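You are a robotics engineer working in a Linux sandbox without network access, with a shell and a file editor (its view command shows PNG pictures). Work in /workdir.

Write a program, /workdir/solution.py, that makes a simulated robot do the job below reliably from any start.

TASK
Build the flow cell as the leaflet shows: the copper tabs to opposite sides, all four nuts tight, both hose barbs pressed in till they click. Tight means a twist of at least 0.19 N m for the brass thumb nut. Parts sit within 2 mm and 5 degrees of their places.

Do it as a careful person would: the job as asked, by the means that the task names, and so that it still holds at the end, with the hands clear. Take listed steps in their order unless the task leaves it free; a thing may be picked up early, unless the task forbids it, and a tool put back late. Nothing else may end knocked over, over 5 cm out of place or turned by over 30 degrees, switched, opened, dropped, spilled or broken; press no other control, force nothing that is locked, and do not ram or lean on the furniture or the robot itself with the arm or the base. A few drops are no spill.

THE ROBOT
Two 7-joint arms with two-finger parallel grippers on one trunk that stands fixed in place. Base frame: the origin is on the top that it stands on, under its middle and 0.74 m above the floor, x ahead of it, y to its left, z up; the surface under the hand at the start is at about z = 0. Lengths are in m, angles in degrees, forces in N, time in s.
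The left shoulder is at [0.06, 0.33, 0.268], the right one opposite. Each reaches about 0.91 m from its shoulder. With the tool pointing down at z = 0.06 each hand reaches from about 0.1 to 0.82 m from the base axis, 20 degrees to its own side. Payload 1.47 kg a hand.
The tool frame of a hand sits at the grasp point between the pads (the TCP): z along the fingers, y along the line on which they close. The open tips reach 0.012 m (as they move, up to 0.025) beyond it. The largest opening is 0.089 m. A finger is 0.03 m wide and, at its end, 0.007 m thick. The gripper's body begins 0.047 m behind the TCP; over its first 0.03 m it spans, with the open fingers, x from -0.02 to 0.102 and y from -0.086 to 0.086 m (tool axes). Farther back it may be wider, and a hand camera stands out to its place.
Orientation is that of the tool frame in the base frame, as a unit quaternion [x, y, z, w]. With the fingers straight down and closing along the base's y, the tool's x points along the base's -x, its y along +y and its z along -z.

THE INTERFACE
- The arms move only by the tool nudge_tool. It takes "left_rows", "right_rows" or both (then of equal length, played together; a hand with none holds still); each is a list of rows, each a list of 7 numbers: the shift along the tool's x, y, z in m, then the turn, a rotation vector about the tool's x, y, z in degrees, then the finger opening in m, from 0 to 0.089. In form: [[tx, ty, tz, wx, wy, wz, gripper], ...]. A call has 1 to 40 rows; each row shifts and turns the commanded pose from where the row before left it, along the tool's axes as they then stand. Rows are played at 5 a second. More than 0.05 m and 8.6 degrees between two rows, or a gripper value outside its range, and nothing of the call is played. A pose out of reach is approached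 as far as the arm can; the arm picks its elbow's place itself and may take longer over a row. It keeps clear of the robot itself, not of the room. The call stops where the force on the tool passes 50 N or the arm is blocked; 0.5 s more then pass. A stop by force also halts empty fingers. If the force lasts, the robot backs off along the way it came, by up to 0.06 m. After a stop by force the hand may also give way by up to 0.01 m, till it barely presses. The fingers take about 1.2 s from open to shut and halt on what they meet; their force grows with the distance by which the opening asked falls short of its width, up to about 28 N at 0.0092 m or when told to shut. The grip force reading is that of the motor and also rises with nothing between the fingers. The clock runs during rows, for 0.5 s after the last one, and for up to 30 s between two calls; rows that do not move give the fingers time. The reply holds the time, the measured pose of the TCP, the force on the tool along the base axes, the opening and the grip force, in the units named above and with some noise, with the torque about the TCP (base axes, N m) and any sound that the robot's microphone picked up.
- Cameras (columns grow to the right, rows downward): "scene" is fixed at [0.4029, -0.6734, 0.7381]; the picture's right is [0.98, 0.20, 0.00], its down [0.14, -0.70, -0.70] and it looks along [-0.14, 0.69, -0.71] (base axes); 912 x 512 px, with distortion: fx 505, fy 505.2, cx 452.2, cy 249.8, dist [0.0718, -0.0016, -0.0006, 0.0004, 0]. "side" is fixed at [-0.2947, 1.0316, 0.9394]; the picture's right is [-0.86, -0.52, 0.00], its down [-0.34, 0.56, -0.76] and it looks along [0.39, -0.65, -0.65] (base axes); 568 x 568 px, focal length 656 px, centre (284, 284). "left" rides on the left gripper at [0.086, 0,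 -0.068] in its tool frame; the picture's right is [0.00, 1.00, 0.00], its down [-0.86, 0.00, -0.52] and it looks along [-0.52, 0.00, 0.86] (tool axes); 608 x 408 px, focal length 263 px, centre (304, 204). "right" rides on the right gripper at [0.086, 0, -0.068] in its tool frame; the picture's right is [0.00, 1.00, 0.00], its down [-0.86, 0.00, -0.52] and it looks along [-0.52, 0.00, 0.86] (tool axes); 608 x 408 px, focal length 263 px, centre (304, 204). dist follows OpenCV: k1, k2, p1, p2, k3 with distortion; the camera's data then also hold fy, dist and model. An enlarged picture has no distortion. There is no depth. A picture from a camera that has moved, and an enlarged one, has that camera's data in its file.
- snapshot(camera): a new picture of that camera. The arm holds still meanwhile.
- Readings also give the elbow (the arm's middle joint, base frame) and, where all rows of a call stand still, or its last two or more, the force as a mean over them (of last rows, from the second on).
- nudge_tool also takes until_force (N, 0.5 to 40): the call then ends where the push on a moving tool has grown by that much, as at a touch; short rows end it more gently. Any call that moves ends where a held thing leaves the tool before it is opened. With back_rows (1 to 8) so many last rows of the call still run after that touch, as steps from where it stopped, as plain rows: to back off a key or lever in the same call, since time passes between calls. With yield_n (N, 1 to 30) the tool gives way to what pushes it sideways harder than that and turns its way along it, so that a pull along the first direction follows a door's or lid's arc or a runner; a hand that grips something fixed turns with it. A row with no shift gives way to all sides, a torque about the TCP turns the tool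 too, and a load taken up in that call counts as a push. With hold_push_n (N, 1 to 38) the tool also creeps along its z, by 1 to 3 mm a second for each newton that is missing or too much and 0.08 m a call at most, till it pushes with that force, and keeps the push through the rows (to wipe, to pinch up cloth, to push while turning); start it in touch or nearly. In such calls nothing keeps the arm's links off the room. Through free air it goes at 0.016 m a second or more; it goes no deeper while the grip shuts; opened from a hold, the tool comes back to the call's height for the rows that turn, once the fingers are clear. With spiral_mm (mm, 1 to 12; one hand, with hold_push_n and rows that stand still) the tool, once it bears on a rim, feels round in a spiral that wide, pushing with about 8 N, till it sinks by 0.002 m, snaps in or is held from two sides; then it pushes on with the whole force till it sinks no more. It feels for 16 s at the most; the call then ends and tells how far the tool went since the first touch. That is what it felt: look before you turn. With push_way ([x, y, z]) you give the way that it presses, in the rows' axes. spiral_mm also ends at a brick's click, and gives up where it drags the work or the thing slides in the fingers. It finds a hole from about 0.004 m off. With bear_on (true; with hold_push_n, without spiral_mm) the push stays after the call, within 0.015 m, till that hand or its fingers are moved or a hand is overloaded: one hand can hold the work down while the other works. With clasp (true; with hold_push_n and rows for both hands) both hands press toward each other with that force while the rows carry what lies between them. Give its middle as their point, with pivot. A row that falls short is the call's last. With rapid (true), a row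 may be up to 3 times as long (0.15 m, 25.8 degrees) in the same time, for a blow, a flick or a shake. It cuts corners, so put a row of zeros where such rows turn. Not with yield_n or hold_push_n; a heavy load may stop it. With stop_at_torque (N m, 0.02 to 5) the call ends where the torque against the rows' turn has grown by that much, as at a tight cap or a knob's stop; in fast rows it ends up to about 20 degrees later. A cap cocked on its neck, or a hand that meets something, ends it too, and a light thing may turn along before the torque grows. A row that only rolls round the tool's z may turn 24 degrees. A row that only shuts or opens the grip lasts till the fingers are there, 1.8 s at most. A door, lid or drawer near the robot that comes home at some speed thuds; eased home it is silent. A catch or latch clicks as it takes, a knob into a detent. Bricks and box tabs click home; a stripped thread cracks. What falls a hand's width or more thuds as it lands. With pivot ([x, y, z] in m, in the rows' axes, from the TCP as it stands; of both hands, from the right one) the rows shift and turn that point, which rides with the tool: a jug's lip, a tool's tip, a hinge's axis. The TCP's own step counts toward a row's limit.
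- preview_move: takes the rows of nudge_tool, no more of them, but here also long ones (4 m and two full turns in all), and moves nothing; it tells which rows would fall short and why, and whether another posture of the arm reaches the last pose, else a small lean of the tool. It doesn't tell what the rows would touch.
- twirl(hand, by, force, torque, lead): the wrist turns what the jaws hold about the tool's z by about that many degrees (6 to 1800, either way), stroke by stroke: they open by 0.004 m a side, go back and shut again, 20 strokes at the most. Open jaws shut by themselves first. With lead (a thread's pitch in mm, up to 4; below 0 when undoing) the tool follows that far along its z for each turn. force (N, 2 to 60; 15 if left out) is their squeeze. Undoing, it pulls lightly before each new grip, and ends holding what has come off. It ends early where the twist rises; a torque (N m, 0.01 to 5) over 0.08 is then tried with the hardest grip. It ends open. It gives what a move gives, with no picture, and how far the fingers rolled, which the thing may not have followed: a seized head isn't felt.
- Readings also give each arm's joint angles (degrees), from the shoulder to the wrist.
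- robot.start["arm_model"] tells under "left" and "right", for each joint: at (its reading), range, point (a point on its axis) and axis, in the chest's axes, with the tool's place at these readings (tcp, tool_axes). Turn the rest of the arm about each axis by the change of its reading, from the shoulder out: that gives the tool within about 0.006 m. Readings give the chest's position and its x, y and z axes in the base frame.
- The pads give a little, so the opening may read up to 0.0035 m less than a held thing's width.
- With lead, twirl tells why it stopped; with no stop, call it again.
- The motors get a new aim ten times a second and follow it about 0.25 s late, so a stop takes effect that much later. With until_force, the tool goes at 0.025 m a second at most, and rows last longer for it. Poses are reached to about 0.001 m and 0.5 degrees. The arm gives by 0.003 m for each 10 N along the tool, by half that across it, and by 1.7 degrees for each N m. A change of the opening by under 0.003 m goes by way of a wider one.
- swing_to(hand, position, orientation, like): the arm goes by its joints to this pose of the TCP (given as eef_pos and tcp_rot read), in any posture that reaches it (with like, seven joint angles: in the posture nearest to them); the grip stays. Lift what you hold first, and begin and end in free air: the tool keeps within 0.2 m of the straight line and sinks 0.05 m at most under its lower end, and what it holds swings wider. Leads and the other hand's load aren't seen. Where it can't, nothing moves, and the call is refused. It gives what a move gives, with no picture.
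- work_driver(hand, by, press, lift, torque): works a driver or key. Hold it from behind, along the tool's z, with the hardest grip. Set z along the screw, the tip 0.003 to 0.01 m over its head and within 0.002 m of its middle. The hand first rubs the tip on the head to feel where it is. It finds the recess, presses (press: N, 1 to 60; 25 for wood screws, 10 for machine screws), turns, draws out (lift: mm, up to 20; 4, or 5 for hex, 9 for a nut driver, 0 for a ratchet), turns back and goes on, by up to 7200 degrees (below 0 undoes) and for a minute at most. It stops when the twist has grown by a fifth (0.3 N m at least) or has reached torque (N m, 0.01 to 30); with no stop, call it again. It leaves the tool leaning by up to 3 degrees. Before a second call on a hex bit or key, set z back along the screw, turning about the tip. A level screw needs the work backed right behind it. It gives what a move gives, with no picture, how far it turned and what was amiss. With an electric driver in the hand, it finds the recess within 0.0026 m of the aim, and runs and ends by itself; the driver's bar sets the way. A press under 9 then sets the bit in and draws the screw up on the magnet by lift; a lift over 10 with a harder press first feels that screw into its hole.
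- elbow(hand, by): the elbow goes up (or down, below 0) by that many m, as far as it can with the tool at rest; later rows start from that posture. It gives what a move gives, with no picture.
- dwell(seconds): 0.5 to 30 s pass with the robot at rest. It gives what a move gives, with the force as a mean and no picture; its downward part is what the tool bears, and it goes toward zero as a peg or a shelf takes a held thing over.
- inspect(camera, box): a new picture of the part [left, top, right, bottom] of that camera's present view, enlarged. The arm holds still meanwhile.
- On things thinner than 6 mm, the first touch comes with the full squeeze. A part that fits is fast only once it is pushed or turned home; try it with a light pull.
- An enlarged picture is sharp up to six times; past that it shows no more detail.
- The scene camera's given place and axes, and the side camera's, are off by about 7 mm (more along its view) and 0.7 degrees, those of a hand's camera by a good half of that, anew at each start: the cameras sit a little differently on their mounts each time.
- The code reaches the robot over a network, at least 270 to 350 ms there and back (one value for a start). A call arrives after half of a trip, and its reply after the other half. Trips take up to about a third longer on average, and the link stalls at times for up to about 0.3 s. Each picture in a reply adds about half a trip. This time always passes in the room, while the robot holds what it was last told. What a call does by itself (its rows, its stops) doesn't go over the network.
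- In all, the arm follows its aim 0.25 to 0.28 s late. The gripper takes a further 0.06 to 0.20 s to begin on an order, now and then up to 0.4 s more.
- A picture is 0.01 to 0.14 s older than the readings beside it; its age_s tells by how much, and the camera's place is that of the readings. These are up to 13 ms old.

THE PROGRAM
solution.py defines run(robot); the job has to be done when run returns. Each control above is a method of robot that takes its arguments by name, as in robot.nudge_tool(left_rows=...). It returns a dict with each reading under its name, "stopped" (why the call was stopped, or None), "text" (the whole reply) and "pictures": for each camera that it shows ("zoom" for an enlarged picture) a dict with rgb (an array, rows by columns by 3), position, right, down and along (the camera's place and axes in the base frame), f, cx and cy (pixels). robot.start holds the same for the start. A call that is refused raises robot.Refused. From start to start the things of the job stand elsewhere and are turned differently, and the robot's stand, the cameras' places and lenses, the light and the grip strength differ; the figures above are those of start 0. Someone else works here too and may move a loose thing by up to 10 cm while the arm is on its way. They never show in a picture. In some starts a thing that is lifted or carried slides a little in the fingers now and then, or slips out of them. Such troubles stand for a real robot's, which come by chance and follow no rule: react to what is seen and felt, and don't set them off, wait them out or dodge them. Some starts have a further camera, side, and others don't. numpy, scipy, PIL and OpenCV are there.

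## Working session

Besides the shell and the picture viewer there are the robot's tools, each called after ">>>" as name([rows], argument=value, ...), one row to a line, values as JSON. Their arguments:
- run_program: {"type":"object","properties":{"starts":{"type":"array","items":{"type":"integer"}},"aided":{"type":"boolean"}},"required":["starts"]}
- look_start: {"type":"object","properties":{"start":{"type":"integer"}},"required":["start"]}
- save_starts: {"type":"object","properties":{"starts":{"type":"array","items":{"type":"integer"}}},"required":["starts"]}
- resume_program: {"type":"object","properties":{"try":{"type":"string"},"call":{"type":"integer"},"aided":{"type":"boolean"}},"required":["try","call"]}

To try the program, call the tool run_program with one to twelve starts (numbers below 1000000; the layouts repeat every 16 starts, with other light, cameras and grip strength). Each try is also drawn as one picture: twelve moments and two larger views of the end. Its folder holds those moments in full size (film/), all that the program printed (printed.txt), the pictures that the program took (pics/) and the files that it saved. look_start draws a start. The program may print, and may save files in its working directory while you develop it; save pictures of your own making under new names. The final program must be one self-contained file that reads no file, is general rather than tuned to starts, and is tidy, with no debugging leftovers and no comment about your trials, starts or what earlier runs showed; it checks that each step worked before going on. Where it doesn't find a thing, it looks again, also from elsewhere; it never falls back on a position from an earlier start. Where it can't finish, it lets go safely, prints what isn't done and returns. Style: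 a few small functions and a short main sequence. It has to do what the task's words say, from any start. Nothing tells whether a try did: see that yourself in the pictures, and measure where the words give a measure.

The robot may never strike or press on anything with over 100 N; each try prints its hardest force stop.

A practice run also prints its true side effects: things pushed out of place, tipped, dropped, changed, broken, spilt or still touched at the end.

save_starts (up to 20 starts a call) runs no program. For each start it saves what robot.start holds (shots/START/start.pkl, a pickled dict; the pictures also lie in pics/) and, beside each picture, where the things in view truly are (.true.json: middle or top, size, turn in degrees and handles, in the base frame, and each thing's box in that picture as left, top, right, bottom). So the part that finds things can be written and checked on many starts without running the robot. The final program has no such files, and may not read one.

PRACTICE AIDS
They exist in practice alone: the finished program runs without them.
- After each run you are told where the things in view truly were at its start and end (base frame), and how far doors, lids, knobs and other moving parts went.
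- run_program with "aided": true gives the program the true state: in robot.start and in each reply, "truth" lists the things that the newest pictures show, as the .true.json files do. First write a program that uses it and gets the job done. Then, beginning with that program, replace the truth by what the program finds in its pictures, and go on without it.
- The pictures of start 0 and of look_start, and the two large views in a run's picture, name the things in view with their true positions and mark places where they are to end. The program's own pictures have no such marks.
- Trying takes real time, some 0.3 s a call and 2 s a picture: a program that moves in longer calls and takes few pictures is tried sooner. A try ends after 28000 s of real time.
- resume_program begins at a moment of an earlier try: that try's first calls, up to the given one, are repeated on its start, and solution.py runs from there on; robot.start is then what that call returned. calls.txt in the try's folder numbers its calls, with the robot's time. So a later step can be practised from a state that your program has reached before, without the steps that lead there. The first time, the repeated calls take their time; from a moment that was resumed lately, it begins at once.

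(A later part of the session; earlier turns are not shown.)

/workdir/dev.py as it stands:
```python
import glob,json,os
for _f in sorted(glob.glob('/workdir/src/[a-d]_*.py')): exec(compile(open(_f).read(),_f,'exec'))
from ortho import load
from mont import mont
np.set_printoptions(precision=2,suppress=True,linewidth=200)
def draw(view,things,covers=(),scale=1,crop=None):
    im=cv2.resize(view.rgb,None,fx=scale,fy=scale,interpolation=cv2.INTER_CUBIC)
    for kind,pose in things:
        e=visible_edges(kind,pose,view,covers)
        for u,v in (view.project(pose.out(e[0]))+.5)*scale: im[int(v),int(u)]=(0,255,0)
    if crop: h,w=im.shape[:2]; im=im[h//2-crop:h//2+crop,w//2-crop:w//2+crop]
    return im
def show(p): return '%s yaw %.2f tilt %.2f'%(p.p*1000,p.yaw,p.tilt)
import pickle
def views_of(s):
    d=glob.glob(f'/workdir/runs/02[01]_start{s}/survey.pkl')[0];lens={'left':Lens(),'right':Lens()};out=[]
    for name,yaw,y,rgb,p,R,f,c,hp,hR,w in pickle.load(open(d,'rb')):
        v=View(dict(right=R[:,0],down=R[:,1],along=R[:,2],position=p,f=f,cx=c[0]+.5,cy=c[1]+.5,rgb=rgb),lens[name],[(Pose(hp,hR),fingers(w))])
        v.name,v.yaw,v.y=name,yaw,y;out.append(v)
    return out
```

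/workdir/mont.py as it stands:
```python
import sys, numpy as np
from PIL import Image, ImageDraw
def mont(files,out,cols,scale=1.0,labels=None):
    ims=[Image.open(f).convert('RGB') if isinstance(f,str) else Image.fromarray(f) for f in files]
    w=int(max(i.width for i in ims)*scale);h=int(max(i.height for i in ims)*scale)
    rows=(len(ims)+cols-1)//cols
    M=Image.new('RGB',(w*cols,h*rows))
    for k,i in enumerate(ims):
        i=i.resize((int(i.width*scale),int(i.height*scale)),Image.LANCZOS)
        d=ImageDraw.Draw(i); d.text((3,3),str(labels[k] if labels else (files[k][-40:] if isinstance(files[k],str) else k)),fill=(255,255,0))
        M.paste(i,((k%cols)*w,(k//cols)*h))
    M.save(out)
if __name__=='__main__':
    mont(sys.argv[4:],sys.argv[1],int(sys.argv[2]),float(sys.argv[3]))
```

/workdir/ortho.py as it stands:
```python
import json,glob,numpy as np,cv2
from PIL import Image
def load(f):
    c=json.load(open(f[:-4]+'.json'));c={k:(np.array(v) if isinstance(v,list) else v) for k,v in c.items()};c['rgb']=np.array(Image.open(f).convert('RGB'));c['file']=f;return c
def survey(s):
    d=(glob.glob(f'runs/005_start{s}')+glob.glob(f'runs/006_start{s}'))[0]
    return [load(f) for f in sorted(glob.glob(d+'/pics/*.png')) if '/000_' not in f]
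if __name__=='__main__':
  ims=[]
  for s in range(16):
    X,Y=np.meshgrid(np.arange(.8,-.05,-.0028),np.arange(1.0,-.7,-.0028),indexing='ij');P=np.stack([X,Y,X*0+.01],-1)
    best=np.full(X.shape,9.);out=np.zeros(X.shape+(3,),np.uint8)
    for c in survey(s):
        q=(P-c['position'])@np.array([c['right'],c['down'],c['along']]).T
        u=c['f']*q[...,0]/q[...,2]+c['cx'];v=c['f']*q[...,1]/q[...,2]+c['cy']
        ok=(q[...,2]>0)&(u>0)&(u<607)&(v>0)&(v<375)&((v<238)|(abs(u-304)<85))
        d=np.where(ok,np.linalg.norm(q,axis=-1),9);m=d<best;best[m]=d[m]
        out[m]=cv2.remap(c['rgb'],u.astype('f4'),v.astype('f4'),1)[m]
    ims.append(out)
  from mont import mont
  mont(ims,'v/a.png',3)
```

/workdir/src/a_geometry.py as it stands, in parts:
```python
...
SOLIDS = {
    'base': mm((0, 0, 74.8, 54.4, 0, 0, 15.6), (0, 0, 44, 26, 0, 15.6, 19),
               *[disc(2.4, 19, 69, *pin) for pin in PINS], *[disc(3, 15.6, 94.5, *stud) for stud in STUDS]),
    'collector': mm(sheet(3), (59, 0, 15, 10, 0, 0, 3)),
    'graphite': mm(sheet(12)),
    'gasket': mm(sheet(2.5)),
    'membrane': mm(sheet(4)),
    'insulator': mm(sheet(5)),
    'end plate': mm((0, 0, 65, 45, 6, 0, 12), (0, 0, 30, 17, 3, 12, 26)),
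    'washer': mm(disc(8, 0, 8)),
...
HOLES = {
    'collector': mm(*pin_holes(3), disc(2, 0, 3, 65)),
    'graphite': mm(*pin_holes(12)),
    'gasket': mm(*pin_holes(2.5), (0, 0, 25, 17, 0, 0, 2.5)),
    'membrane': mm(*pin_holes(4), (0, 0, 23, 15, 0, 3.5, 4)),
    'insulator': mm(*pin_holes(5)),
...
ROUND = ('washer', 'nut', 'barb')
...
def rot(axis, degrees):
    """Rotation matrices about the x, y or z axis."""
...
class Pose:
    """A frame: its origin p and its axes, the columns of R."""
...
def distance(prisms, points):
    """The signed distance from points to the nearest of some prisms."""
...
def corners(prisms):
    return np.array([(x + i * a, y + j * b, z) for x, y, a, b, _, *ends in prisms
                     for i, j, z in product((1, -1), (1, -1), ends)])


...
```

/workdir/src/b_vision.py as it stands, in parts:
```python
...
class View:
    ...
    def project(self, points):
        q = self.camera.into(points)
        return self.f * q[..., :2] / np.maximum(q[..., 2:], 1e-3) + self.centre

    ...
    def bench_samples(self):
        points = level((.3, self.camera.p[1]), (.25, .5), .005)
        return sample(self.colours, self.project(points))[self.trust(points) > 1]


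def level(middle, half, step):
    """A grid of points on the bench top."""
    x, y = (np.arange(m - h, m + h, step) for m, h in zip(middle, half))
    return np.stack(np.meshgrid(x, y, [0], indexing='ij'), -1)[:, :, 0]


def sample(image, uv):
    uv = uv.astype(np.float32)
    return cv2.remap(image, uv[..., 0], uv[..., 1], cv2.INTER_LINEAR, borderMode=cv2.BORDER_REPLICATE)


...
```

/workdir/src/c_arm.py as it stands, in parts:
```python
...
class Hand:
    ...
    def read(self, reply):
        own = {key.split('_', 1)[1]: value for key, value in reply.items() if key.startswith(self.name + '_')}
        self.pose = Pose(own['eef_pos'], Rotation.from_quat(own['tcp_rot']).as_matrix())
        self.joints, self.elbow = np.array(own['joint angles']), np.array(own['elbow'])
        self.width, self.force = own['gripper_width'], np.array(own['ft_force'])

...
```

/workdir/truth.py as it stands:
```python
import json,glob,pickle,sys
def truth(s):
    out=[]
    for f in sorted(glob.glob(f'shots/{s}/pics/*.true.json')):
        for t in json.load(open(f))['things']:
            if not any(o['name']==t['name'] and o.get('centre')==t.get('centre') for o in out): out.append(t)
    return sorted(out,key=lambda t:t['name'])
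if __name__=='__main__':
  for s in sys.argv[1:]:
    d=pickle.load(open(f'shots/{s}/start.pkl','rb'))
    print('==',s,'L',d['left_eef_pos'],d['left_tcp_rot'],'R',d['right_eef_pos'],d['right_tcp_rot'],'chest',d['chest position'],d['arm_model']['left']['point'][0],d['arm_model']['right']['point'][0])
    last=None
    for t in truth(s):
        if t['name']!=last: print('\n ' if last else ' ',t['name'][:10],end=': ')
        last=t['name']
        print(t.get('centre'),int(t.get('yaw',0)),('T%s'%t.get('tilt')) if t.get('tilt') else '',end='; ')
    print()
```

View /workdir/v/a.png

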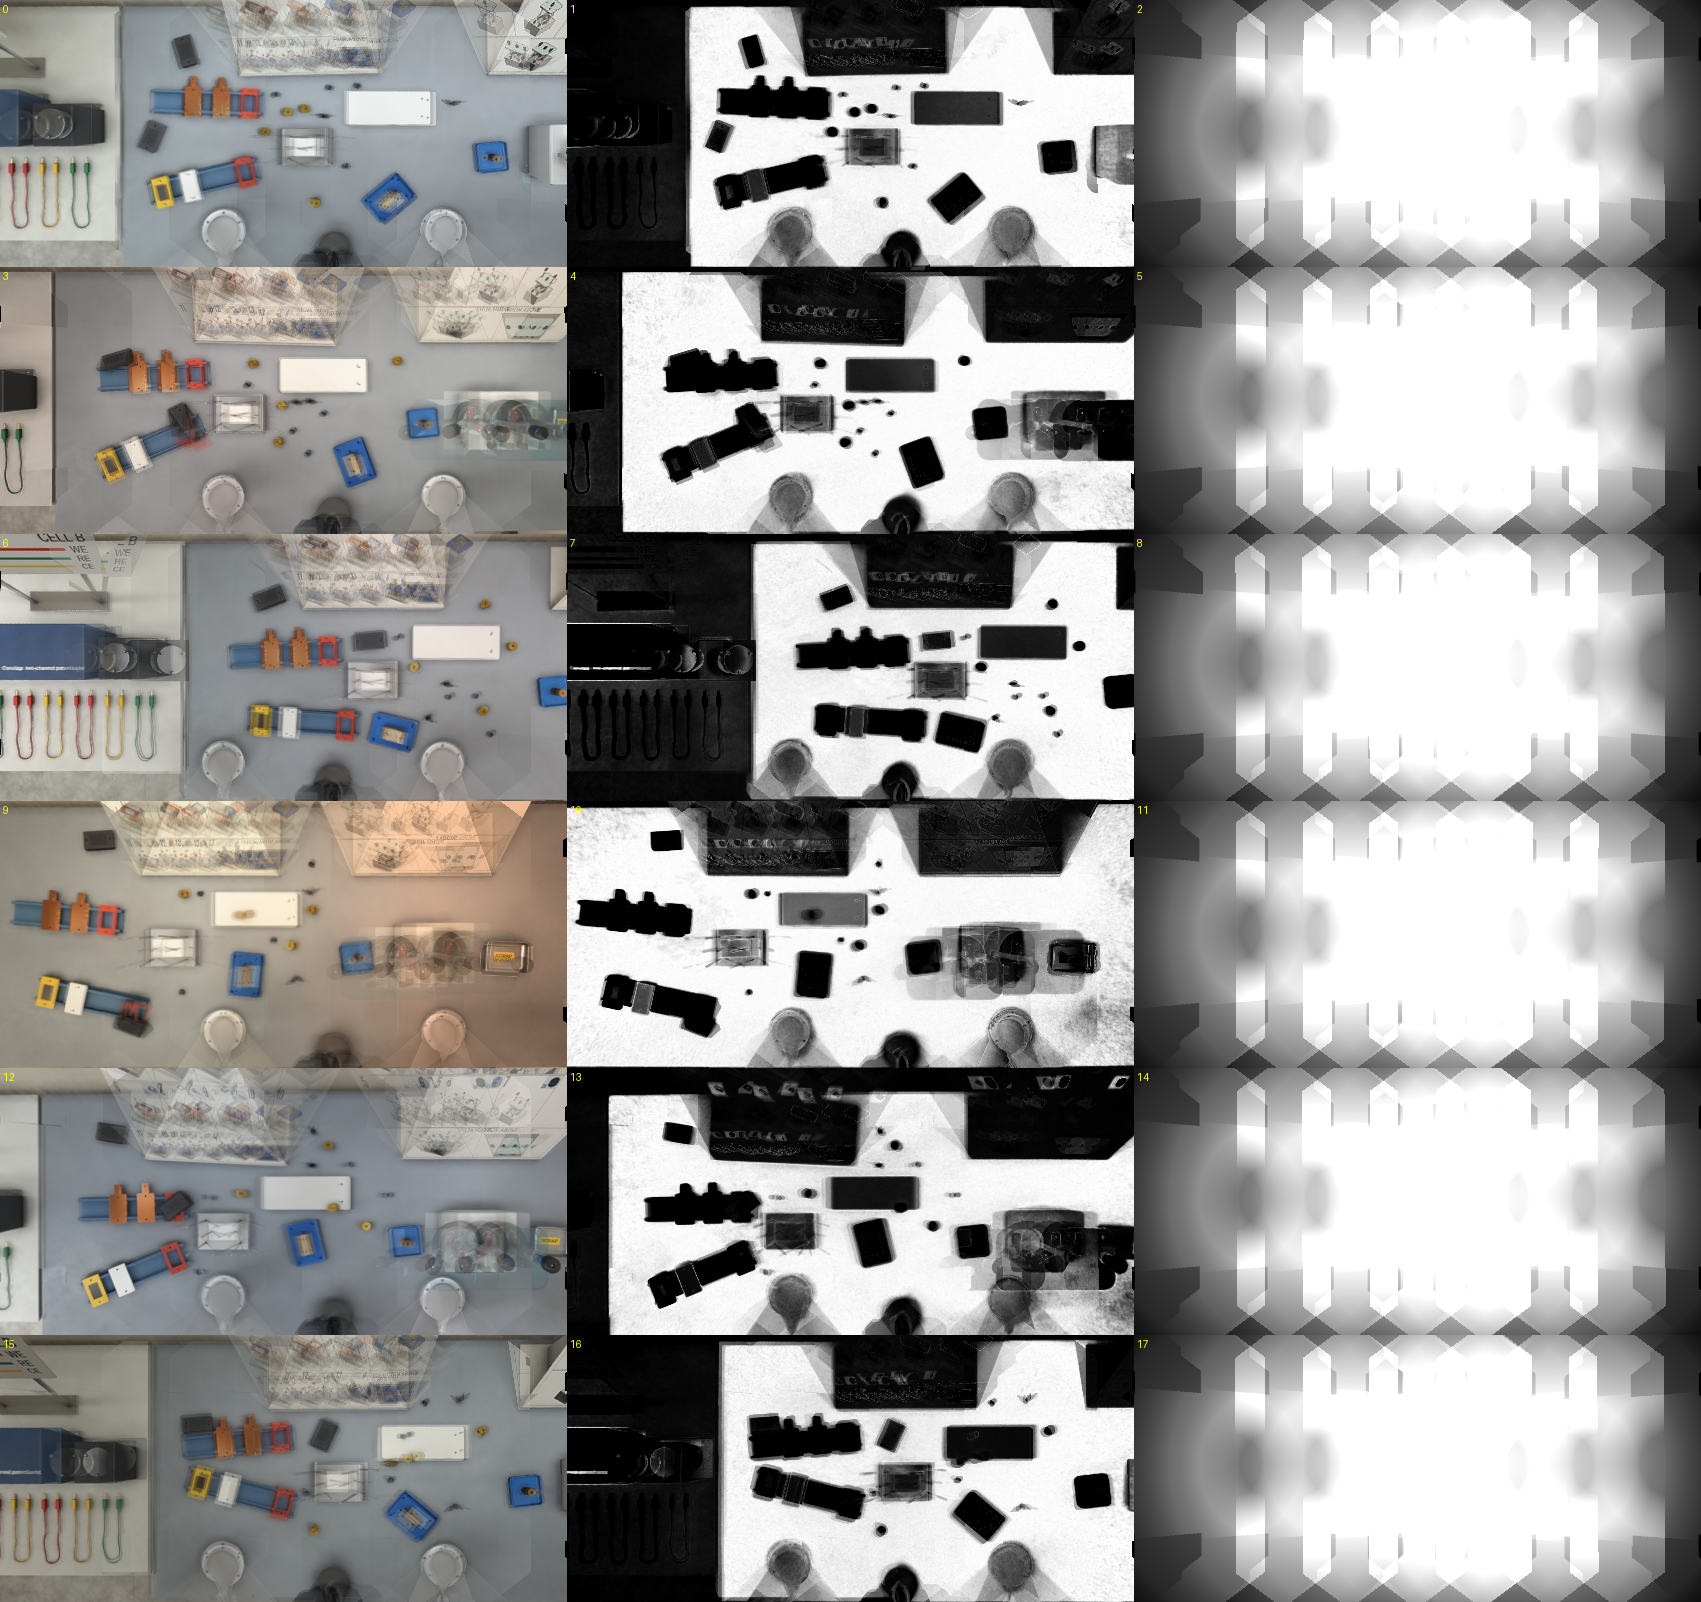

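```bash
cd /workdir; cat > src/b_zfind.py <<'E'
# ---------------------------------------------------------------- finding things by colour

CELL = .0025
DARK, WHITE = ((-.1, .06), (-.12, .04), (-3, -.7)), ((0, .08), (-.02, .08), (.35, 2))
COLOURS = {'collector': ((.35, .62), (.38, .6), (-.8, 1)), 'gasket': ((.7, 1.1), (.05, .3), (-.5, 1)),
           'membrane': ((.1, .33), (.75, 1.4), (-.3, 1)), 'nut': ((.1, .33), (.75, 1.4), (-.7, 1)),
           'end plate': ((-.8, -.5), (-.65, -.45), (-.7, 1)), 'graphite': DARK, 'washer': DARK, 'barb': DARK,
           'insulator': WHITE, 'base': WHITE,
           'rack': ((-.45, -.2), (-.36, -.15), (-1, .3)), 'bench': ((0, 0), (0, 0), (-.25, .15))}
SECTIONS = {'base': .018, 'graphite': .01, 'end plate': .01, 'washer': .005, 'nut': .008, 'barb': .015, 'membrane': .0039}


def likeness(kind, view):
    """How much each pixel looks like a kind of thing, from 0 to 1."""
    low, high = np.float32(COLOURS[kind]).T
    slack = np.float32([.05, .05, .2] if kind == 'bench' else [.1, .15, .25])
    return np.exp(-np.sum((np.maximum(np.maximum(low - view.tones, view.tones - high), 0) / slack) ** 2, -1))


def overlay(kind, views, points):
    """The likeness of a grid of points, as all views together have it."""
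    trust = np.array([view.trust(points) for view in views])
    likes = [sample(likeness(kind, view), view.project(points)) for view in views]
    return np.float32(np.sum(trust * likes, 0) / (trust.sum(0) + .05))


@lru_cache(None)
def template(kind, yaw):
    """A filter that answers to the cross section of a part."""
    half = CELL * (np.abs(corners(SOLIDS[kind])[:, 0]).max() // CELL + 9.5)
    points = level((CELL / 2, CELL / 2), (half, half - CELL / 2), CELL)[:round(2 * half / CELL)]
    points = points @ rot('z', yaw) + SECTIONS.get(kind, .002) * Z
    prisms = SOLIDS[kind][(SOLIDS[kind][:, 5] < points[0, 0, 2]) & (points[0, 0, 2] < SOLIDS[kind][:, 6])]
    gap = distance(prisms, points)
    solid = (gap < 0) & (distance(HOLES[kind], points) > 0 if kind in ('gasket', 'membrane') else True)
    ring = ~solid & (gap < .012) & ((gap > .004) | (gap < 0))
    return np.float32(solid / solid.sum() - ring / ring.sum())


def spot(kind, views, middle, half, count):
    """The likeliest places of a kind of thing in a part of the bench, each with its score."""
    grid, tried, scores = level(middle, half, CELL), [], []
    for height in (0,) if kind == 'base' else (0, .013):
        likes = overlay(kind, views, grid + (height + SECTIONS.get(kind, .002)) * Z)
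        for yaw in range(0, 1 if kind in ROUND else 360 if kind == 'collector' else 180, 6):
            tried.append(Pose(height * Z, rot('z', yaw)))
            scores.append(cv2.filter2D(likes, -1, template(kind, yaw)))
    best, which, found = np.max(scores, 0), np.argmax(scores, 0), []
    for _ in range(count):
        at = np.unravel_index(best.argmax(), best.shape)
        found.append((best[at], tried[which[at]] + grid[at]))
        best[np.linalg.norm(grid - grid[at], axis=2) < (.02 if kind in ROUND else .05)] = -1
    return found
E
cat >> dev.py <<'E'
def tinted(s):
    vs=views_of(s)
    for name in('left','right'):
        own=[v for v in vs if v.name==name]
        own[0].lens.tint=np.median(np.concatenate([v.bench_samples() for v in own]),0)[:2]
    return vs
K={'curre':'collector','graph':'graphite','gaske':'gasket','membr':'membrane','insul':'insulator','end p':'end plate','sprin':'washer','brass':'nut'}
E
cat > t.py <<'E'
from dev import *
from truth import truth
import time,sys
N={'base':1,'insulator':1,'collector':2,'graphite':2,'gasket':2,'membrane':1,'end plate':1,'nut':4,'washer':4,'barb':2}
for s in map(int,sys.argv[1:]):
    vs=tinted(s);T=truth(s);t0=time.time();line='%2d'%s
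    for k,n in N.items():
        if k=='insulator': continue
        f=spot(k,vs,(.36,.15),(.38,.85),n+(3 if k in('barb',) else 2))
        line+='\n   %-9s'%k
        for sc,p in f:
            m=[(np.hypot(*(p.p[:2]-t['centre'][:2])),K[t['name'][:5]]) for t in T];d,kk=min(m)
            line+=' %.2f%s'%(sc,('='+kk[:3]+'%d'%(d*1e3) if kk!=k else '+%d'%(d*1e3)) if d<.035 else '?(%.2f,%.2f)'%tuple(p.p[:2]))+('^' if p.p[2] else '')
    print(line.replace('\n   ',' | ') ,'%.0fs'%(time.time()-t0),flush=True)
E
(python3 t.py 0 1 2 3 4 5 6 7 > /tmp/a.txt &  python3 t.py 8 9 10 11 12 13 14 15 > /tmp/b.txt; wait); cat /tmp/a.txt /tmp/b.txt | sed 's/  */ /g; s/0\././g'
```

```text
 0 | base .83=ins3 .68?(.31,.08) .56?(.42,-.27) | collector .82+13^ .80+13^ .34?(.49,.34)^ .34?(.49,.42) | graphite .77+2 .72+7 .49?(.41,.73) .48?(.34,.73) | gasket .68+2^ .66+1^ .27?(.37,.25)^ .26?(.17,.26)^ | membrane .70+1^ .23?(.24,.52)^ .23?(.11,.50)^ | end plate .56+10^ .40?(.28,-.46) .29?(.12,-.15) | nut .70?(.14,.05) .67+3 .65?(.24,.87) .65?(.25,1.00)^ .64?(.24,.83) .61+1 | washer .84?(.26,-.70)^ .72?(.44,-.35)^ .65?(.30,-.70)^ .64?(.40,.03)^ .64?(.55,-.60) .62+3 | barb .81?(.22,-.70)^ .76?(.27,-.70) .73?(.30,-.70) .72?(.40,.03) .68?(.44,-.35) 13s
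 1 | base .70=ins4 .56?(.31,.28) .51?(.19,1.00) | collector .88+15^ .53+16^ .37?(.34,.68) .29?(.29,.54) | graphite .73+0^ .62+2^ .53?(.34,.93) .48?(.41,.93) | gasket .52+2^ .47+3^ .34=gra13^ .23?(.16,.44)^ | membrane .60+5^ .21?(.21,.70)^ .21?(.08,.66)^ | end plate .51+5 .29?(.29,-.00)^ .29?(.27,-.27) | nut .65+2 .64=mem34^ .63?(.36,.08) .60=mem30^ .59+2^ .51+1 | washer .57?(.36,.64)^ .56?(.24,.17) .56+2 .55?(.63,.83)^ .55?(.66,.83)^ .54?(.58,.83)^ | barb .59?(.36,.65) .54?(.54,-.36) .52=was14 .51?(.66,.83) .51?(.63,.82)^ 13s
 2 | base .85=ins0 .56?(.31,.28) .52?(.42,-.07) | collector .87+11^ .80+11^ .37?(.47,.58)^ .36?(.47,.49)^ | graphite .81+2^ .64+3^ .50?(.37,.91) .46?(.41,.94) | gasket .77+2^ .26?(.36,.41)^ .23?(.49,.41)^ .18+9^ | membrane .74+0^ .23?(.22,.69)^ .22?(.10,.64)^ | end plate .61+2 .29?(.28,-.27) .29?(.21,-.05) | nut .74+3 .72?(.22,.16) .70+0 .61?(.19,.69)^ .57=mem31^ .56+1 | washer .75+1 .75+0 .73+0 .69+2 .65?(.35,.07)^ .62?(.54,-.37)^ | barb .72?(.35,.07) .70?(.34,.11) .67?(.54,-.37)^ .66?(.54,-.35)^ .52?(.44,.67)^ 13s
 3 | base .84=ins5 .53?(.42,-.46) .52?(.31,-.12) | collector .79+14^ .76+13^ .35?(.44,.11)^ .30?(.44,.18)^ | graphite .83+5 .66+6 .40?(.41,.57)^ .38?(.43,.68)^ | gasket .72+5^ .66+4^ .27?(.11,-.04)^ .25?(.33,.01)^ | membrane .73+2^ .23?(.13,.22)^ .23?(.26,.21)^ | end plate .58+4 .45?(.28,-.68) .42?(.28,-.63)^ | nut .77+5 .71+2 .70+4 .64?(.25,.86) .62?(.25,.82) .57?(.25,.68) | washer .75?(.20,-.28) .74+4 .66?(.30,-.34) .59+5 .55?(.55,.70) .55+3 | barb .67?(.20,-.28) .67?(.30,-.34) .48?(.62,.74) .47?(.54,.69) .46?(.54,.89) 13s
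 4 | base .86=ins2 .54?(.37,-.07) .53?(.26,.08) | collector .87+14^ .69+14^ .35?(.44,.43)^ .30?(.43,.34)^ | graphite .81+2 .65+2^ .45?(.32,.69)^ .44?(.03,-.01) | gasket .72+1^ .29+1^ .28?(.12,.28)^ .24?(.26,.27)^ | membrane .73+0^ .25?(.28,.52)^ .22?(.15,.53)^ | end plate .60+2 .43?(.23,-.48) .29?(.20,-.18) | nut .73?(.27,-.37)^ .63+1^ .59+3 .58=mem32 .58?(.19,.83) .58?(.19,.87) | washer .80?(.23,-.70)^ .77+1^ .76?(.27,-.33)^ .70?(.51,-.17)^ .66?(.50,-.60) .63+3 | barb .87=was1 .75?(.27,-.33)^ .73?(.16,-.70)^ .72?(.20,-.70)^ .67?(.51,-.17) 14s
 5 | base .80=ins4 .54?(.29,.98) .53?(.31,.18) | collector .77+13^ .63+13^ .37?(.46,.54)^ .29?(.45,.45)^ | graphite .74+6 .63+2^ .49?(.37,.82) .47?(.44,1.00) | gasket .71+2^ .40+3^ .31?(.33,.33)^ .28?(.20,.33)^ | membrane .74+3^ .25?(.35,.58)^ .24?(.22,.58)^ | end plate .61+7 .32?(.28,-.37) .28?(.15,.18) | nut .73+1 .70?(.46,.21) .68?(.25,.98) .67?(.25,.94) .67+3 .60+2 | washer .84+3 .76+3 .69?(.30,-.04)^ .65?(.64,-.08) .65+1 .62?(.54,-.47)^ | barb .79?(.30,-.04) .72=was2 .66?(.54,-.44)^ .62?(.54,-.46)^ .61?(.64,-.08) 12s
 6 | base .67=ins7 .50?(.35,-.36) .49=was23 | collector .67+14^ .67+13^ .27?(.39,.20)^ .25?(.39,.30)^ | graphite .69+5 .57+10^ .48?(.37,.77)^ .43?(.03,.01) | gasket .52+6^ .27+5^ .24?(.17,.86) .22?(.16,.12)^ | membrane .48+19 .23?(.17,.77) .21?(.17,.95) | end plate .51+1 .44?(.22,-.57) .28?(.19,-.28)^ | nut .73?(.20,.97) .67+4 .65?(.20,.93) .63?(.31,-.26)^ .60=mem32 .59=mem32 | washer .72?(.49,-.68)^ .53?(.47,-.27) .53+3 .52?(.49,-.66)^ .51+4 .50?(.27,-.16)^ | barb .68?(.49,-.66)^ .63?(.49,-.68) .59?(.47,-.27) .54?(.27,-.16) .54?(.26,.76)^ 16s
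 7 | base .87=ins0 .57?(.31,-.02) .53?(.42,-.38) | collector .80+15^ .78+15^ .38+34^ .27?(.36,.23)^ | graphite .67+3^ .63+2^ .46?(.73,-.62) .42?(.43,.77) | gasket .79+0^ .36+10^ .30?(.19,.15)^ .22?(.21,.85) | membrane .80+1^ .25?(.30,.41)^ .24?(.17,.40)^ | end plate .59+0 .46?(.28,-.57) .29?(.29,-.24) | nut .82+4 .81?(.50,-.27) .77+0 .71+2^ .65?(.24,.92) .65?(.24,.96) | washer .81+0 .77?(.20,-.26) .76+2 .74?(.58,-.34) .72+3 .71?(.62,.89) | barb .82=was0 .78?(.20,-.26) .74?(.61,.88) .68?(.58,-.34) .62?(.54,-.67)^ 14s
 8 | base .87=ins6 .53?(.42,.13) .52?(.31,.48) | collector .88+17^ .87+15^ .39?(.45,.86) .36?(.45,.77) | graphite .92+4 .66+6^ .32?(.03,-.01) .31?(.62,.65)^ | gasket .79+6^ .28?(.32,.67)^ .27?(.46,.67)^ .21+21^ | membrane .76+3^ .25?(.25,.84)^ .23?(.11,.87) | end plate .60+1 .29?(.28,.25) .25?(.28,-.06) | nut .62=mem34^ .60+3 .59?(.21,.82)^ .59+3^ .59?(.15,.88) .58?(.42,.06) | washer .68+1 .64+2 .63?(.22,.11)^ .63+4 .62?(.47,.07)^ .55+2 | barb .66=was2 .64=was4 .63?(.47,.07) .63=was6 .59?(.22,.11) 13s
 9 | base .77=ins3 .51?(.37,.17) .48?(.37,.04) | collector .94+16 .90+16 .35?(.38,.66) .31+34 | graphite .85+9 .68+2 .51?(.16,-.66) .45?(.31,.94) | gasket .78+4 .27+3 .26?(.24,.50) .26?(.11,.45) | membrane .73+3 .24?(.02,.69) .22?(.14,.74) | end plate .45+6 .33?(.23,-.21) .25?(.27,.10) | nut .74+3 .63?(.06,.69) .59?(.05,.71) .58=mem32 .57?(.27,-.10) .57+1 | washer .81?(.69,-.65)^ .78?(.71,-.67) .77?(.46,.06) .70?(.56,.06) .67?(.49,-.32)^ .55?(.50,-.30)^ | barb .79?(.68,-.64)^ .76?(.70,-.66) .68?(.50,-.29)^ .67?(.49,-.32) .65?(.19,-.69)^ 13s
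10 | base .78=ins1 .55?(.42,-.17) .53?(.29,.98) | collector .76+12^ .74+12^ .35?(.44,.51)^ .31?(.44,.42)^ | graphite .73+0 .66+7 .49?(.37,.82) .48?(.44,1.00) | gasket .54+2^ .51+2^ .22?(.10,.28)^ .21?(.32,.33)^ | membrane .51+0^ .21?(.22,.95)^ .20?(.28,.95)^ | end plate .58+2 .30?(.28,-.35) .26?(.33,-.02) | nut .70+0 .66+2^ .65?(.25,.98) .63?(.25,.94) .62+0 .57?(.25,.96)^ | washer .77+2 .75+2 .69?(.19,-.12)^ .66?(.55,-.10)^ .54+4^ .52?(.54,-.47)^ | barb .72?(.19,-.12) .70?(.55,-.10) .63?(.54,-.47)^ .61?(.54,-.44)^ .59=was9 13s
11 | base .70=ins6 .54?(.65,-.69) .52?(.42,-.37) | collector .74+17^ .66+8^ .35+33^ .34?(.47,.33)^ | graphite .68+2 .66+5 .45?(.33,.63) .43?(.42,.77)^ | gasket .49+2^ .49+3^ .23?(.32,.17)^ .22?(.21,.85)^ | membrane .54+2^ .20?(.21,.75)^ .19?(.26,.42)^ | end plate .53+1 .48?(.28,-.56) .29?(.28,-.19)^ | nut .77?(.62,-.31)^ .68+5^ .66?(.23,.97) .63?(.23,.92) .59?(.23,.78) .58?(.24,.73)^ | washer .72?(.61,.88)^ .72?(.33,-.36)^ .70+8^ .58?(.55,-.67)^ .55?(.63,.90) .54?(.60,.86)^ | barb .78?(.33,-.36)^ .75?(.62,.88) .74=was6 .70=was3 .65?(.60,.87)^ 13s
12 | base .71=ins3 .56?(.67,-.69) .55?(.43,-.37) | collector .79+16^ .76+16^ .34+34^ .33+33^ | graphite .71+3 .67+6 .45?(.43,.77)^ .42?(.73,-.63) | gasket .54+4^ .54+3^ .23?(.21,.85) .22?(.37,.15)^ | membrane .58+1^ .20?(.21,.76) .19?(.24,1.00) | end plate .56+1 .50?(.28,-.59) .37?(.28,-.54)^ | nut .70+4^ .68?(.24,.96) .61?(.24,.91) .59+3 .58?(.24,.73) .58?(.24,.77) | washer .71?(.55,-.38)^ .70?(.24,-.36)^ .68+4^ .67?(.61,.89) .58?(.74,-.66) .58?(.60,.87)^ | barb .79=was4 .71?(.61,.88) .71?(.24,-.36)^ .69?(.55,-.38)^ .61?(.59,.86)^ 14s
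13 | base .61=ins8 .56?(.42,-.37) .56?(.65,-.69) | collector .72+14 .37+18 .28?(.45,.20) .20?(.34,.29) | graphite .59+6 .54+10 .41?(.34,.62) .40?(.41,.66)^ | gasket .55+2 .54+2 .22?(.19,.16) .21?(.33,.13)^ | membrane .53+7 .21?(.25,.43) .20?(.22,.75) | end plate .52+4 .47?(.28,-.56) .25?(.29,-.22) | nut .61?(.25,.95) .59?(.25,.90) .56?(.25,.72) .55=mem31 .54?(.25,.76) .52+4 | washer .71+1 .71?(.62,.87) .66?(.54,-.68)^ .65?(.33,-.42)^ .65?(.52,-.28)^ .59?(.61,.86)^ | barb .78?(.33,-.43)^ .75=was2 .73?(.62,.87) .69?(.52,-.28)^ .66?(.60,.85)^ 13s
14 | base .89=ins5 .55?(.41,.02) .54?(.42,.22) | collector .91+15^ .88+14^ .38?(.48,.76) .35?(.48,.66)^ | graphite .86+4 .77?(.37,1.00)^ .62+7 .40?(.25,-.57) | gasket .71+5^ .68+5^ .26?(.21,.53)^ .24?(.49,.57)^ | membrane .79+5^ .26?(.34,.79)^ .23=nut33^ | end plate .60+1 .29?(.17,.14) .28?(.28,-.18) | nut .75+3 .74+4^ .72+4 .68?(.44,.33) .61?(.31,.80)^ .58?(.31,.77)^ | washer .86+2 .78+3 .75?(.20,-.01)^ .67+0 .61+1^ .59?(.49,.73) | barb .80?(.20,-.01) .70?(.54,-.27)^ .63?(.32,.67) .63=was3 .63?(.54,-.25)^ 14s
15 | base .83=ins4 .56?(.31,.48) .53?(.41,.33) | collector .87+15 .34?(.35,.72)^ .23?(.26,.69)^ .22+18 | graphite .67+7^ .52+4^ .36?(.04,-.02) .29?(.27,-.38)^ | gasket .58+6 .47+4^ .27?(.12,.61)^ .25?(.38,.66) | membrane .70+4 .24?(.20,.88) .23?(.07,.86) | end plate .55+5 .25?(.25,.26) .24?(.28,-.06) | nut .72+5 .69?(.44,.58) .67+2 .63=mem33 .57=mem34 .57=mem34 | washer .76?(.46,.45) .70?(.55,.12) .66+0 .57=ins32 .56+5 .54=ins32 | barb .75?(.46,.45) .69?(.55,.12) .60?(.54,-.17)^ .56?(.54,-.15)^ .53=gas17 17s
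```

```bash
cd /workdir; python3 - <<'E'
s=open('src/b_zfind.py').read()
s=s[:s.index('def likeness')].replace("SECTIONS = {'base': .018, 'graphite': .01, 'end plate': .01, 'washer': .005, 'nut': .008, 'barb': .015, 'membrane': .0039}",
"SECTIONS = {'base': .018, 'graphite': .01, 'end plate': .01, 'washer': .005, 'nut': .008, 'barb': .015}\nWINDOWS = {'gasket': (.025, .017), 'membrane': (.023, .015), 'end plate': (.03, .017)}")+'''def likeness(view, *kinds):
    """How much each pixel looks like one of some kinds of things, from 0 to 1."""
    likes = []
    for kind in kinds:
        low, high = np.float32(COLOURS[kind]).T
        slack = np.float32([.05, .05, .2] if kind == 'bench' else [.1, .15, .25])
        likes.append(np.exp(-np.sum((np.maximum(np.maximum(low - view.tones, view.tones - high), 0) / slack) ** 2, -1)))
    return np.max(likes, 0)


def overlay(views, points, *kinds):
    """The likeness of a grid of points, as all views together have it."""
    trust = np.array([view.trust(points) for view in views])
    likes = [sample(likeness(view, *kinds), view.project(points)) for view in views]
    return np.float32(np.sum(trust * likes, 0) / (trust.sum(0) + .05))


@lru_cache(None)
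def template(kind, yaw):
    """A filter that answers to the cross section of a part."""
    steps, height = CELL * np.arange(-36, 37), SECTIONS.get(kind, .002)
    points = np.stack(np.meshgrid(steps, steps, [height], indexing='ij'), -1)[:, :, 0] @ rot('z', yaw)
    gap = distance(SOLIDS[kind][(SOLIDS[kind][:, 5] < height) & (height < SOLIDS[kind][:, 6])], points)
    window = np.all(np.abs(points[..., :2]) < WINDOWS.get(kind, 0), -1)
    solid, ring = (gap < 0) & ~window, (gap > .005) & (gap < .013) | window
    return np.float32(solid / solid.sum() - 1.5 * ring / ring.sum())


def spot(kind, views, middle, half):
    """The places of a kind of thing in a part of the bench, the likeliest first, each with its score."""
    grid, tried, scores = level(middle, half, CELL), [], []
    for height in (0,) if kind == 'base' else (0, .013):
        likes = overlay(views, grid + (height + SECTIONS.get(kind, .002)) * Z, kind)
        if kind in ('washer', 'barb'):
            stem = cv2.dilate(overlay(views, grid + (height + .03) * Z, kind), np.ones((3, 3)))
        for yaw in range(0, 1 if kind in ROUND else 360 if kind == 'collector' else 180, 6):
            tried.append(Pose(height * Z, rot('z', yaw)))
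            scores.append(cv2.filter2D(likes, -1, template(kind, yaw)))
            if kind in ('washer', 'barb'):
                scores[-1] *= .5 + stem if kind == 'barb' else 1 - stem
    best = np.max(scores, 0) * np.minimum(2 * cv2.blur(overlay(views, grid, 'bench', 'rack'), (81, 81)), 1)
    if kind in ROUND or kind == 'base':
        best *= 1 - np.minimum(4 * cv2.blur(overlay(views, grid, 'rack', 'end plate'), (25, 25) if kind in ROUND else (51, 51)), .7)
    which, found = np.argmax(scores, 0), []
    while best.max() > .1 and len(found) < 12:
        at = np.unravel_index(best.argmax(), best.shape)
        found.append((best[at], tried[which[at]] + grid[at]))
        best[np.linalg.norm(grid - grid[at], axis=2) < (.02 if kind in ROUND else .05)] = 0
    return found
'''
open('src/b_zfind.py','w').write(s)
s=open('t.py').read().replace("f=spot(k,vs,(.36,.15),(.38,.85),n+(3 if k in('barb',) else 2))","f=spot(k,vs,(.36,.15),(.38,.85))[:n+(1 if k not in ROUND else 2)]").replace("if k=='insulator': continue","if k in('collector','membrane'): continue").replace("'\\n   %-9s'%k","'\\n   %s'%k[:4]")
open('t.py','w').write(s)
E
(python3 t.py 0 1 2 3 4 5 6 7 > /tmp/a.txt &  python3 t.py 8 9 10 11 12 13 14 15 > /tmp/b.txt; wait); cat /tmp/a.txt /tmp/b.txt | sed 's/  */ /g; s/0\././g'
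```

```text
 0 | base .60?(.31,.08) .38?(.42,-.27) | insu .88+3^ .61?(.31,.08)^ | grap .75+2 .69+7 .35?(.29,-.70)^ | gask .67+2^ .64+1^ .24?(.30,.28)^ | end .65+8^ .29?(.28,-.49) | nut .65?(.14,.05) .63+3 .57+1 .52+1 .40=mem31 .37?(.14,.52) | wash .54+4 .53+0 .51?(.40,.03)^ .48+5 .39?(.55,-.60) .38+6^ | barb 1.22?(.26,-.70) 1.20?(.22,-.70)^ 1.04?(.30,-.70) 1.00?(.44,-.36) 22s
 1 | base .41?(.31,.28) .25?(.35,-.56) | insu .74+14 .46?(.31,.28)^ | grap .62+0^ .51+2^ .22?(.28,-.37) | gask .50+2^ .45+3^ .32=gra13^ | end .63+0 .23?(.27,-.28) | nut .62+1 .51+0^ .49+2 .48?(.36,.08) .42?(.11,.69) .39=mem28^ | wash .47+2 .40?(.66,.82)^ .39?(.05,.82)^ .38?(.64,.83) .37?(.59,.83) .37?(.62,.82)^ | barb .46?(.54,-.36) .41=was14 .38?(.24,.18) .38?(.66,.82) 20s
 2 | base .41?(.31,.28) .31?(.42,-.07) | insu .87+2^ .43?(.31,.28)^ | grap .80+2^ .56+3^ .27?(.46,.69) | gask .77+1^ .22?(.49,.41)^ .21?(.36,.40)^ | end .72+0 .23?(.28,-.28) | nut .70+2 .68?(.22,.16) .67+0 .52+1 .43?(.19,.69)^ .37?(.12,.67) | wash .69+1 .67+1 .65+0 .63+2 .39?(.05,.84) .39?(.34,.11)^ | barb .94?(.35,.07) .84?(.34,.11) .77?(.53,-.37)^ .75?(.54,-.35)^ 19s
 3 | base .37?(.53,-.69) .35?(.31,-.12) | insu .84+2^ .41?(.31,-.12)^ | grap .81+5 .64+8 .24?(.74,-.70) | gask .69+5^ .65+2^ .22?(.25,-.05)^ | end .69+2 .48?(.28,-.68) | nut .70+5 .67+2 .67+2 .48?(.35,-.25) .30+24^ .29?(.16,.23) | wash .68+4 .52+3 .47?(.30,-.34)^ .47?(.20,-.29)^ .44+3 .44+3 | barb .69?(.30,-.34) .66?(.20,-.29) .48?(.08,-.70) .43=was20^ 20s
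 4 | base .42?(.26,.08) .37?(.29,-.69) | insu .88+2^ .42?(.26,.08)^ | grap .81+1 .57+2^ .24?(.03,-.01) | gask .71+2^ .27+1^ .24?(.26,.26)^ | end .70+5 .30?(.23,-.48)^ | nut .68?(.27,-.37)^ .58+1^ .54+3 .50+1 .35=mem32 .30?(.18,.54) | wash .70+1^ .55+3 .45?(.50,-.60) .41+2^ .37?(.14,-.59)^ .37?(.26,-.33)^ | barb 1.09?(.27,-.33) .86?(.51,-.17) .85?(.20,-.70)^ .79=was1 19s
 5 | base .42?(.35,-.56) .39?(.31,.18) | insu .74+2^ .40?(.35,-.56)^ | grap .75+6 .59+0^ .24?(.32,-.60)^ | gask .70+2^ .40+2^ .28?(.33,.33)^ | end .70+4 .27?(.28,-.38) | nut .69+1 .66?(.46,.21) .63+1 .57+1 .41=mem29^ .40=mem34^ | wash .72+3 .65+3 .56+1 .52?(.30,-.04)^ .48+3^ .44?(.64,-.08)^ | barb 1.07?(.30,-.04) .83?(.55,-.44)^ .80?(.64,-.08) .70?(.54,-.47) 19s
 6 | base .31?(.35,-.37) .31?(.26,-.02) | insu .56+6^ .24?(.35,-.37)^ | grap .65+5 .43+10^ .31?(.32,.08)^ | gask .46+8^ .24+5^ .18?(.41,.12)^ | end .63+2 .37?(.22,-.58) | nut .62+4 .57?(.31,-.26)^ .53+1 .39+2 .33?(.20,.96) .28?(.20,.92) | wash .55?(.49,-.68)^ .49+2 .47+2^ .47+3 .45?(.47,-.27)^ .41?(.27,-.17)^ | barb .74?(.49,-.65)^ .62?(.49,-.68) .54?(.47,-.27) .54?(.27,-.16) 18s
 7 | base .41?(.31,-.02) .38?(.42,-.38) | insu .87+0^ .42?(.31,-.02)^ | grap .60+3^ .55+0^ .30?(.55,-.70) | gask .80+0^ .34+10^ .25?(.19,.14)^ | end .72+0 .41?(.28,-.58) | nut .77+4 .76?(.50,-.27) .73+0 .68+2^ .30?(.24,.96) .30=mem30^ | wash .74+2 .66+2 .64+1 .60+3^ .58?(.20,-.27)^ .56?(.58,-.34)^ | barb 1.09?(.20,-.27) .82?(.58,-.34) .65=was3 .56?(.55,-.65)^ 18s
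 8 | base .37?(.31,.48) .34?(.73,.65) | insu .90+6^ .40?(.31,.50) | grap .93+4 .60+6^ .23?(.62,.65)^ | gask .79+4^ .24?(.46,.66)^ .24?(.32,.68)^ | end .65+1 .20?(.32,.25) | nut .56+2 .56+2^ .55?(.42,.06) .48=mem34 .47+3 .46?(.15,.87) | wash .60+1 .48+3 .45+2 .45?(.21,.11)^ .45+3 .40?(.47,.06)^ | barb .87?(.47,.07) .78?(.22,.11) .65=was6 .55=was4 20s
 9 | base .32?(.37,-.03) .30?(.37,.17) | insu .83+7 .38?(.38,-.02) | grap .85+10 .60+2 .26?(.36,.43) | gask .79+4 .27+1 .25?(.24,.51) | end .56+2 .26?(.23,-.22) | nut .69+3 .53?(.27,-.10) .53+2 .47?(.05,.71) .47=mem32 .37+1 | wash .48?(.46,.06) .40+4 .40?(.56,.06) .36+6 .35+3 .34?(.38,.63) | barb .76?(.49,-.32) .68?(.49,-.29)^ .51?(.56,.06) .49?(.46,.06) 20s
10 | base .42?(.35,-.56) .37?(.31,.18) | insu .67+3^ .40?(.35,-.56)^ | grap .72+1 .63+8 .25?(.23,-.66)^ | gask .51+1^ .49+2^ .18?(.24,.27)^ | end .65+1 .26?(.28,-.38) | nut .65+0 .63+2^ .52+2 .52?(.41,.10) .28?(.21,.55)^ .22=mem33^ | wash .67+2 .53+1 .53?(.19,-.12)^ .45+5^ .43+4 .41?(.21,-.61) | barb .99?(.55,-.10) .97?(.19,-.12) .71?(.54,-.44)^ .65?(.53,-.47)^ 20s
11 | base .36?(.42,-.37) .27?(.56,-.62) | insu .57+6^ .31?(.42,-.38)^ | grap .68+0 .63+3 .33?(.54,-.70)^ | gask .47+2^ .45+2^ .18?(.31,.17)^ | end .64+2^ .42?(.28,-.59) | nut .75?(.62,-.31)^ .64+4^ .50+2^ .34+5^ .32+22 .28+20 | wash .64+8^ .39?(.55,-.67)^ .37+2^ .35+7 .33?(.71,.54) .32?(.13,.54) | barb 1.10?(.33,-.36)^ .81=was8 .58?(.55,-.66)^ .57?(.18,-.17)^ 21s
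12 | base .35?(.42,-.37) .32?(.42,-.17) | insu .76+1^ .25?(.30,-.01)^ | grap .69+3 .64+6 .32?(.54,-.70)^ | gask .53+2^ .52+3^ .19?(.31,.14)^ | end .67+4^ .43?(.28,-.59) | nut .67+2^ .55+3 .43+3^ .38?(.36,-.18)^ .29=mem30^ .28=mem31 | wash .61+4^ .43+5^ .36?(.56,-.38)^ .36+0^ .36?(.55,-.68)^ .32?(.36,-.67)^ | barb .98?(.55,-.38) .94?(.24,-.36) .68=was7 .52?(.55,-.66)^ 19s
13 | base .38?(.31,-.01) .37?(.42,-.37) | insu .74+5 .37?(.31,-.01)^ | grap .51+5 .45+10 .27?(.54,-.70) | gask .52+2 .51+0 .19?(.19,.15) | end .57+7^ .41?(.28,-.59) | nut .48+2 .40+13^ .39?(.26,-.14) .39+14^ .38=mem30 .32+7 | wash .63+1 .48+11^ .48+4 .40?(.54,-.68)^ .36?(.25,-.68) .35?(.32,-.44) | barb .93?(.32,-.43) .86?(.52,-.28) .69=was2 .58=was8 19s
14 | base .37?(.31,.38) .37?(.41,.02) | insu .88+6^ .38?(.35,-.37) | grap .86+4 .64?(.37,1.00)^ .62+15^ | gask .71+3^ .67+1^ .23?(.21,.53)^ | end .65+1 .24?(.28,-.18) | nut .70+3 .69+2^ .69+2 .65?(.44,.33) .47?(.31,.80)^ .44?(.24,.81) | wash .75+2 .71+3 .56+3 .56?(.20,-.01)^ .49+3^ .41?(.05,.94) | barb 1.15?(.20,-.01) .78?(.25,.28) .75?(.54,-.27)^ .70?(.54,-.25)^ 18s
15 | base .41?(.31,.48) .35?(.41,.33) | insu .88+8 .51?(.31,.48)^ | grap .61+9^ .41+5^ .23?(.74,-.64) | gask .58+3 .45+5^ .25?(.38,.66) | end .67+3 .18?(.28,-.09) | nut .67+5 .63?(.44,.58) .62+2 .51=mem32 .46?(.10,.87) .34?(.28,-.52)^ | wash .59+0 .52?(.54,.12)^ .46+7 .45?(.46,.44)^ .37+1 .32+1 | barb .82?(.46,.44) .74?(.54,.12) .71?(.53,-.17)^ .57?(.54,-.15)^ 18s
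```

```bash
cd /workdir; cat > t2.py <<'E'
from dev import *
B={0:(.31,.08),1:(.31,.28),2:(.31,.28),3:(.31,-.12),4:(.26,.08),5:(.31,.18),6:(.26,-.02),7:(.31,-.02),8:(.31,.48),9:(.26,.32),10:(.31,.18),11:(.31,-.02),12:(.31,-.01),13:(.31,-.01),14:(.31,.38),15:(.31,.48)}
ims=[]
for s in range(16):
    vs=tinted(s)
    G=level(B[s],(.09,.12),.001)+.018*Z
    W=np.array([v.trust(G) for v in vs]);T=np.array([sample(v.tones,v.project(G)) for v in vs])
    F=(T*W[...,None]).sum(0)/(W.sum(0)[...,None]+1e-9)
    rgb=(np.array([sample(v.rgb,v.project(G)) for v in vs])*W[...,None]).sum(0)/(W.sum(0)[...,None]+1e-9)
    ims+=[rgb.astype('u1')[::-1,::-1],np.dstack([overlay(vs,G,'base')*255]*3).astype('u1')[::-1,::-1]]
    print(s,F[80:100,100:110].mean((0,1)),F[45:55,105:135].mean((0,1)))
mont(ims,'v/a.png',6)
E
python3 t2.py
```

```text
0 [0.04 0.05 0.25] [ 0.03  0.03 -0.15]
1 [0.03 0.05 0.35] [0.02 0.02 0.04]
2 [0.02 0.04 0.36] [ 0.02  0.02 -0.02]
3 [0.03 0.04 0.35] [0.03 0.03 0.09]
4 [0.04 0.04 0.27] [ 0.03  0.04 -0.1 ]
5 [0.01 0.03 0.22] [0.03 0.02 0.  ]
6 [0.05 0.06 0.27] [0.03 0.03 0.11]
7 [0.03 0.05 0.29] [0.02 0.02 0.08]
8 [-0.    0.01  0.27] [ 0.01  0.01 -0.  ]
9 [0.04 0.05 0.24] [0.04 0.04 0.18]
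10 [0.04 0.04 0.31] [0.03 0.03 0.06]
11 [0.04 0.03 0.22] [0.03 0.02 0.11]
12 [0.04 0.05 0.36] [0.03 0.03 0.06]
13 [0.03 0.05 0.38] [0.03 0.02 0.12]
14 [0.03 0.04 0.26] [0.02 0.02 0.09]
15 [-0.    0.03  0.31] [0.02 0.02 0.03]
```

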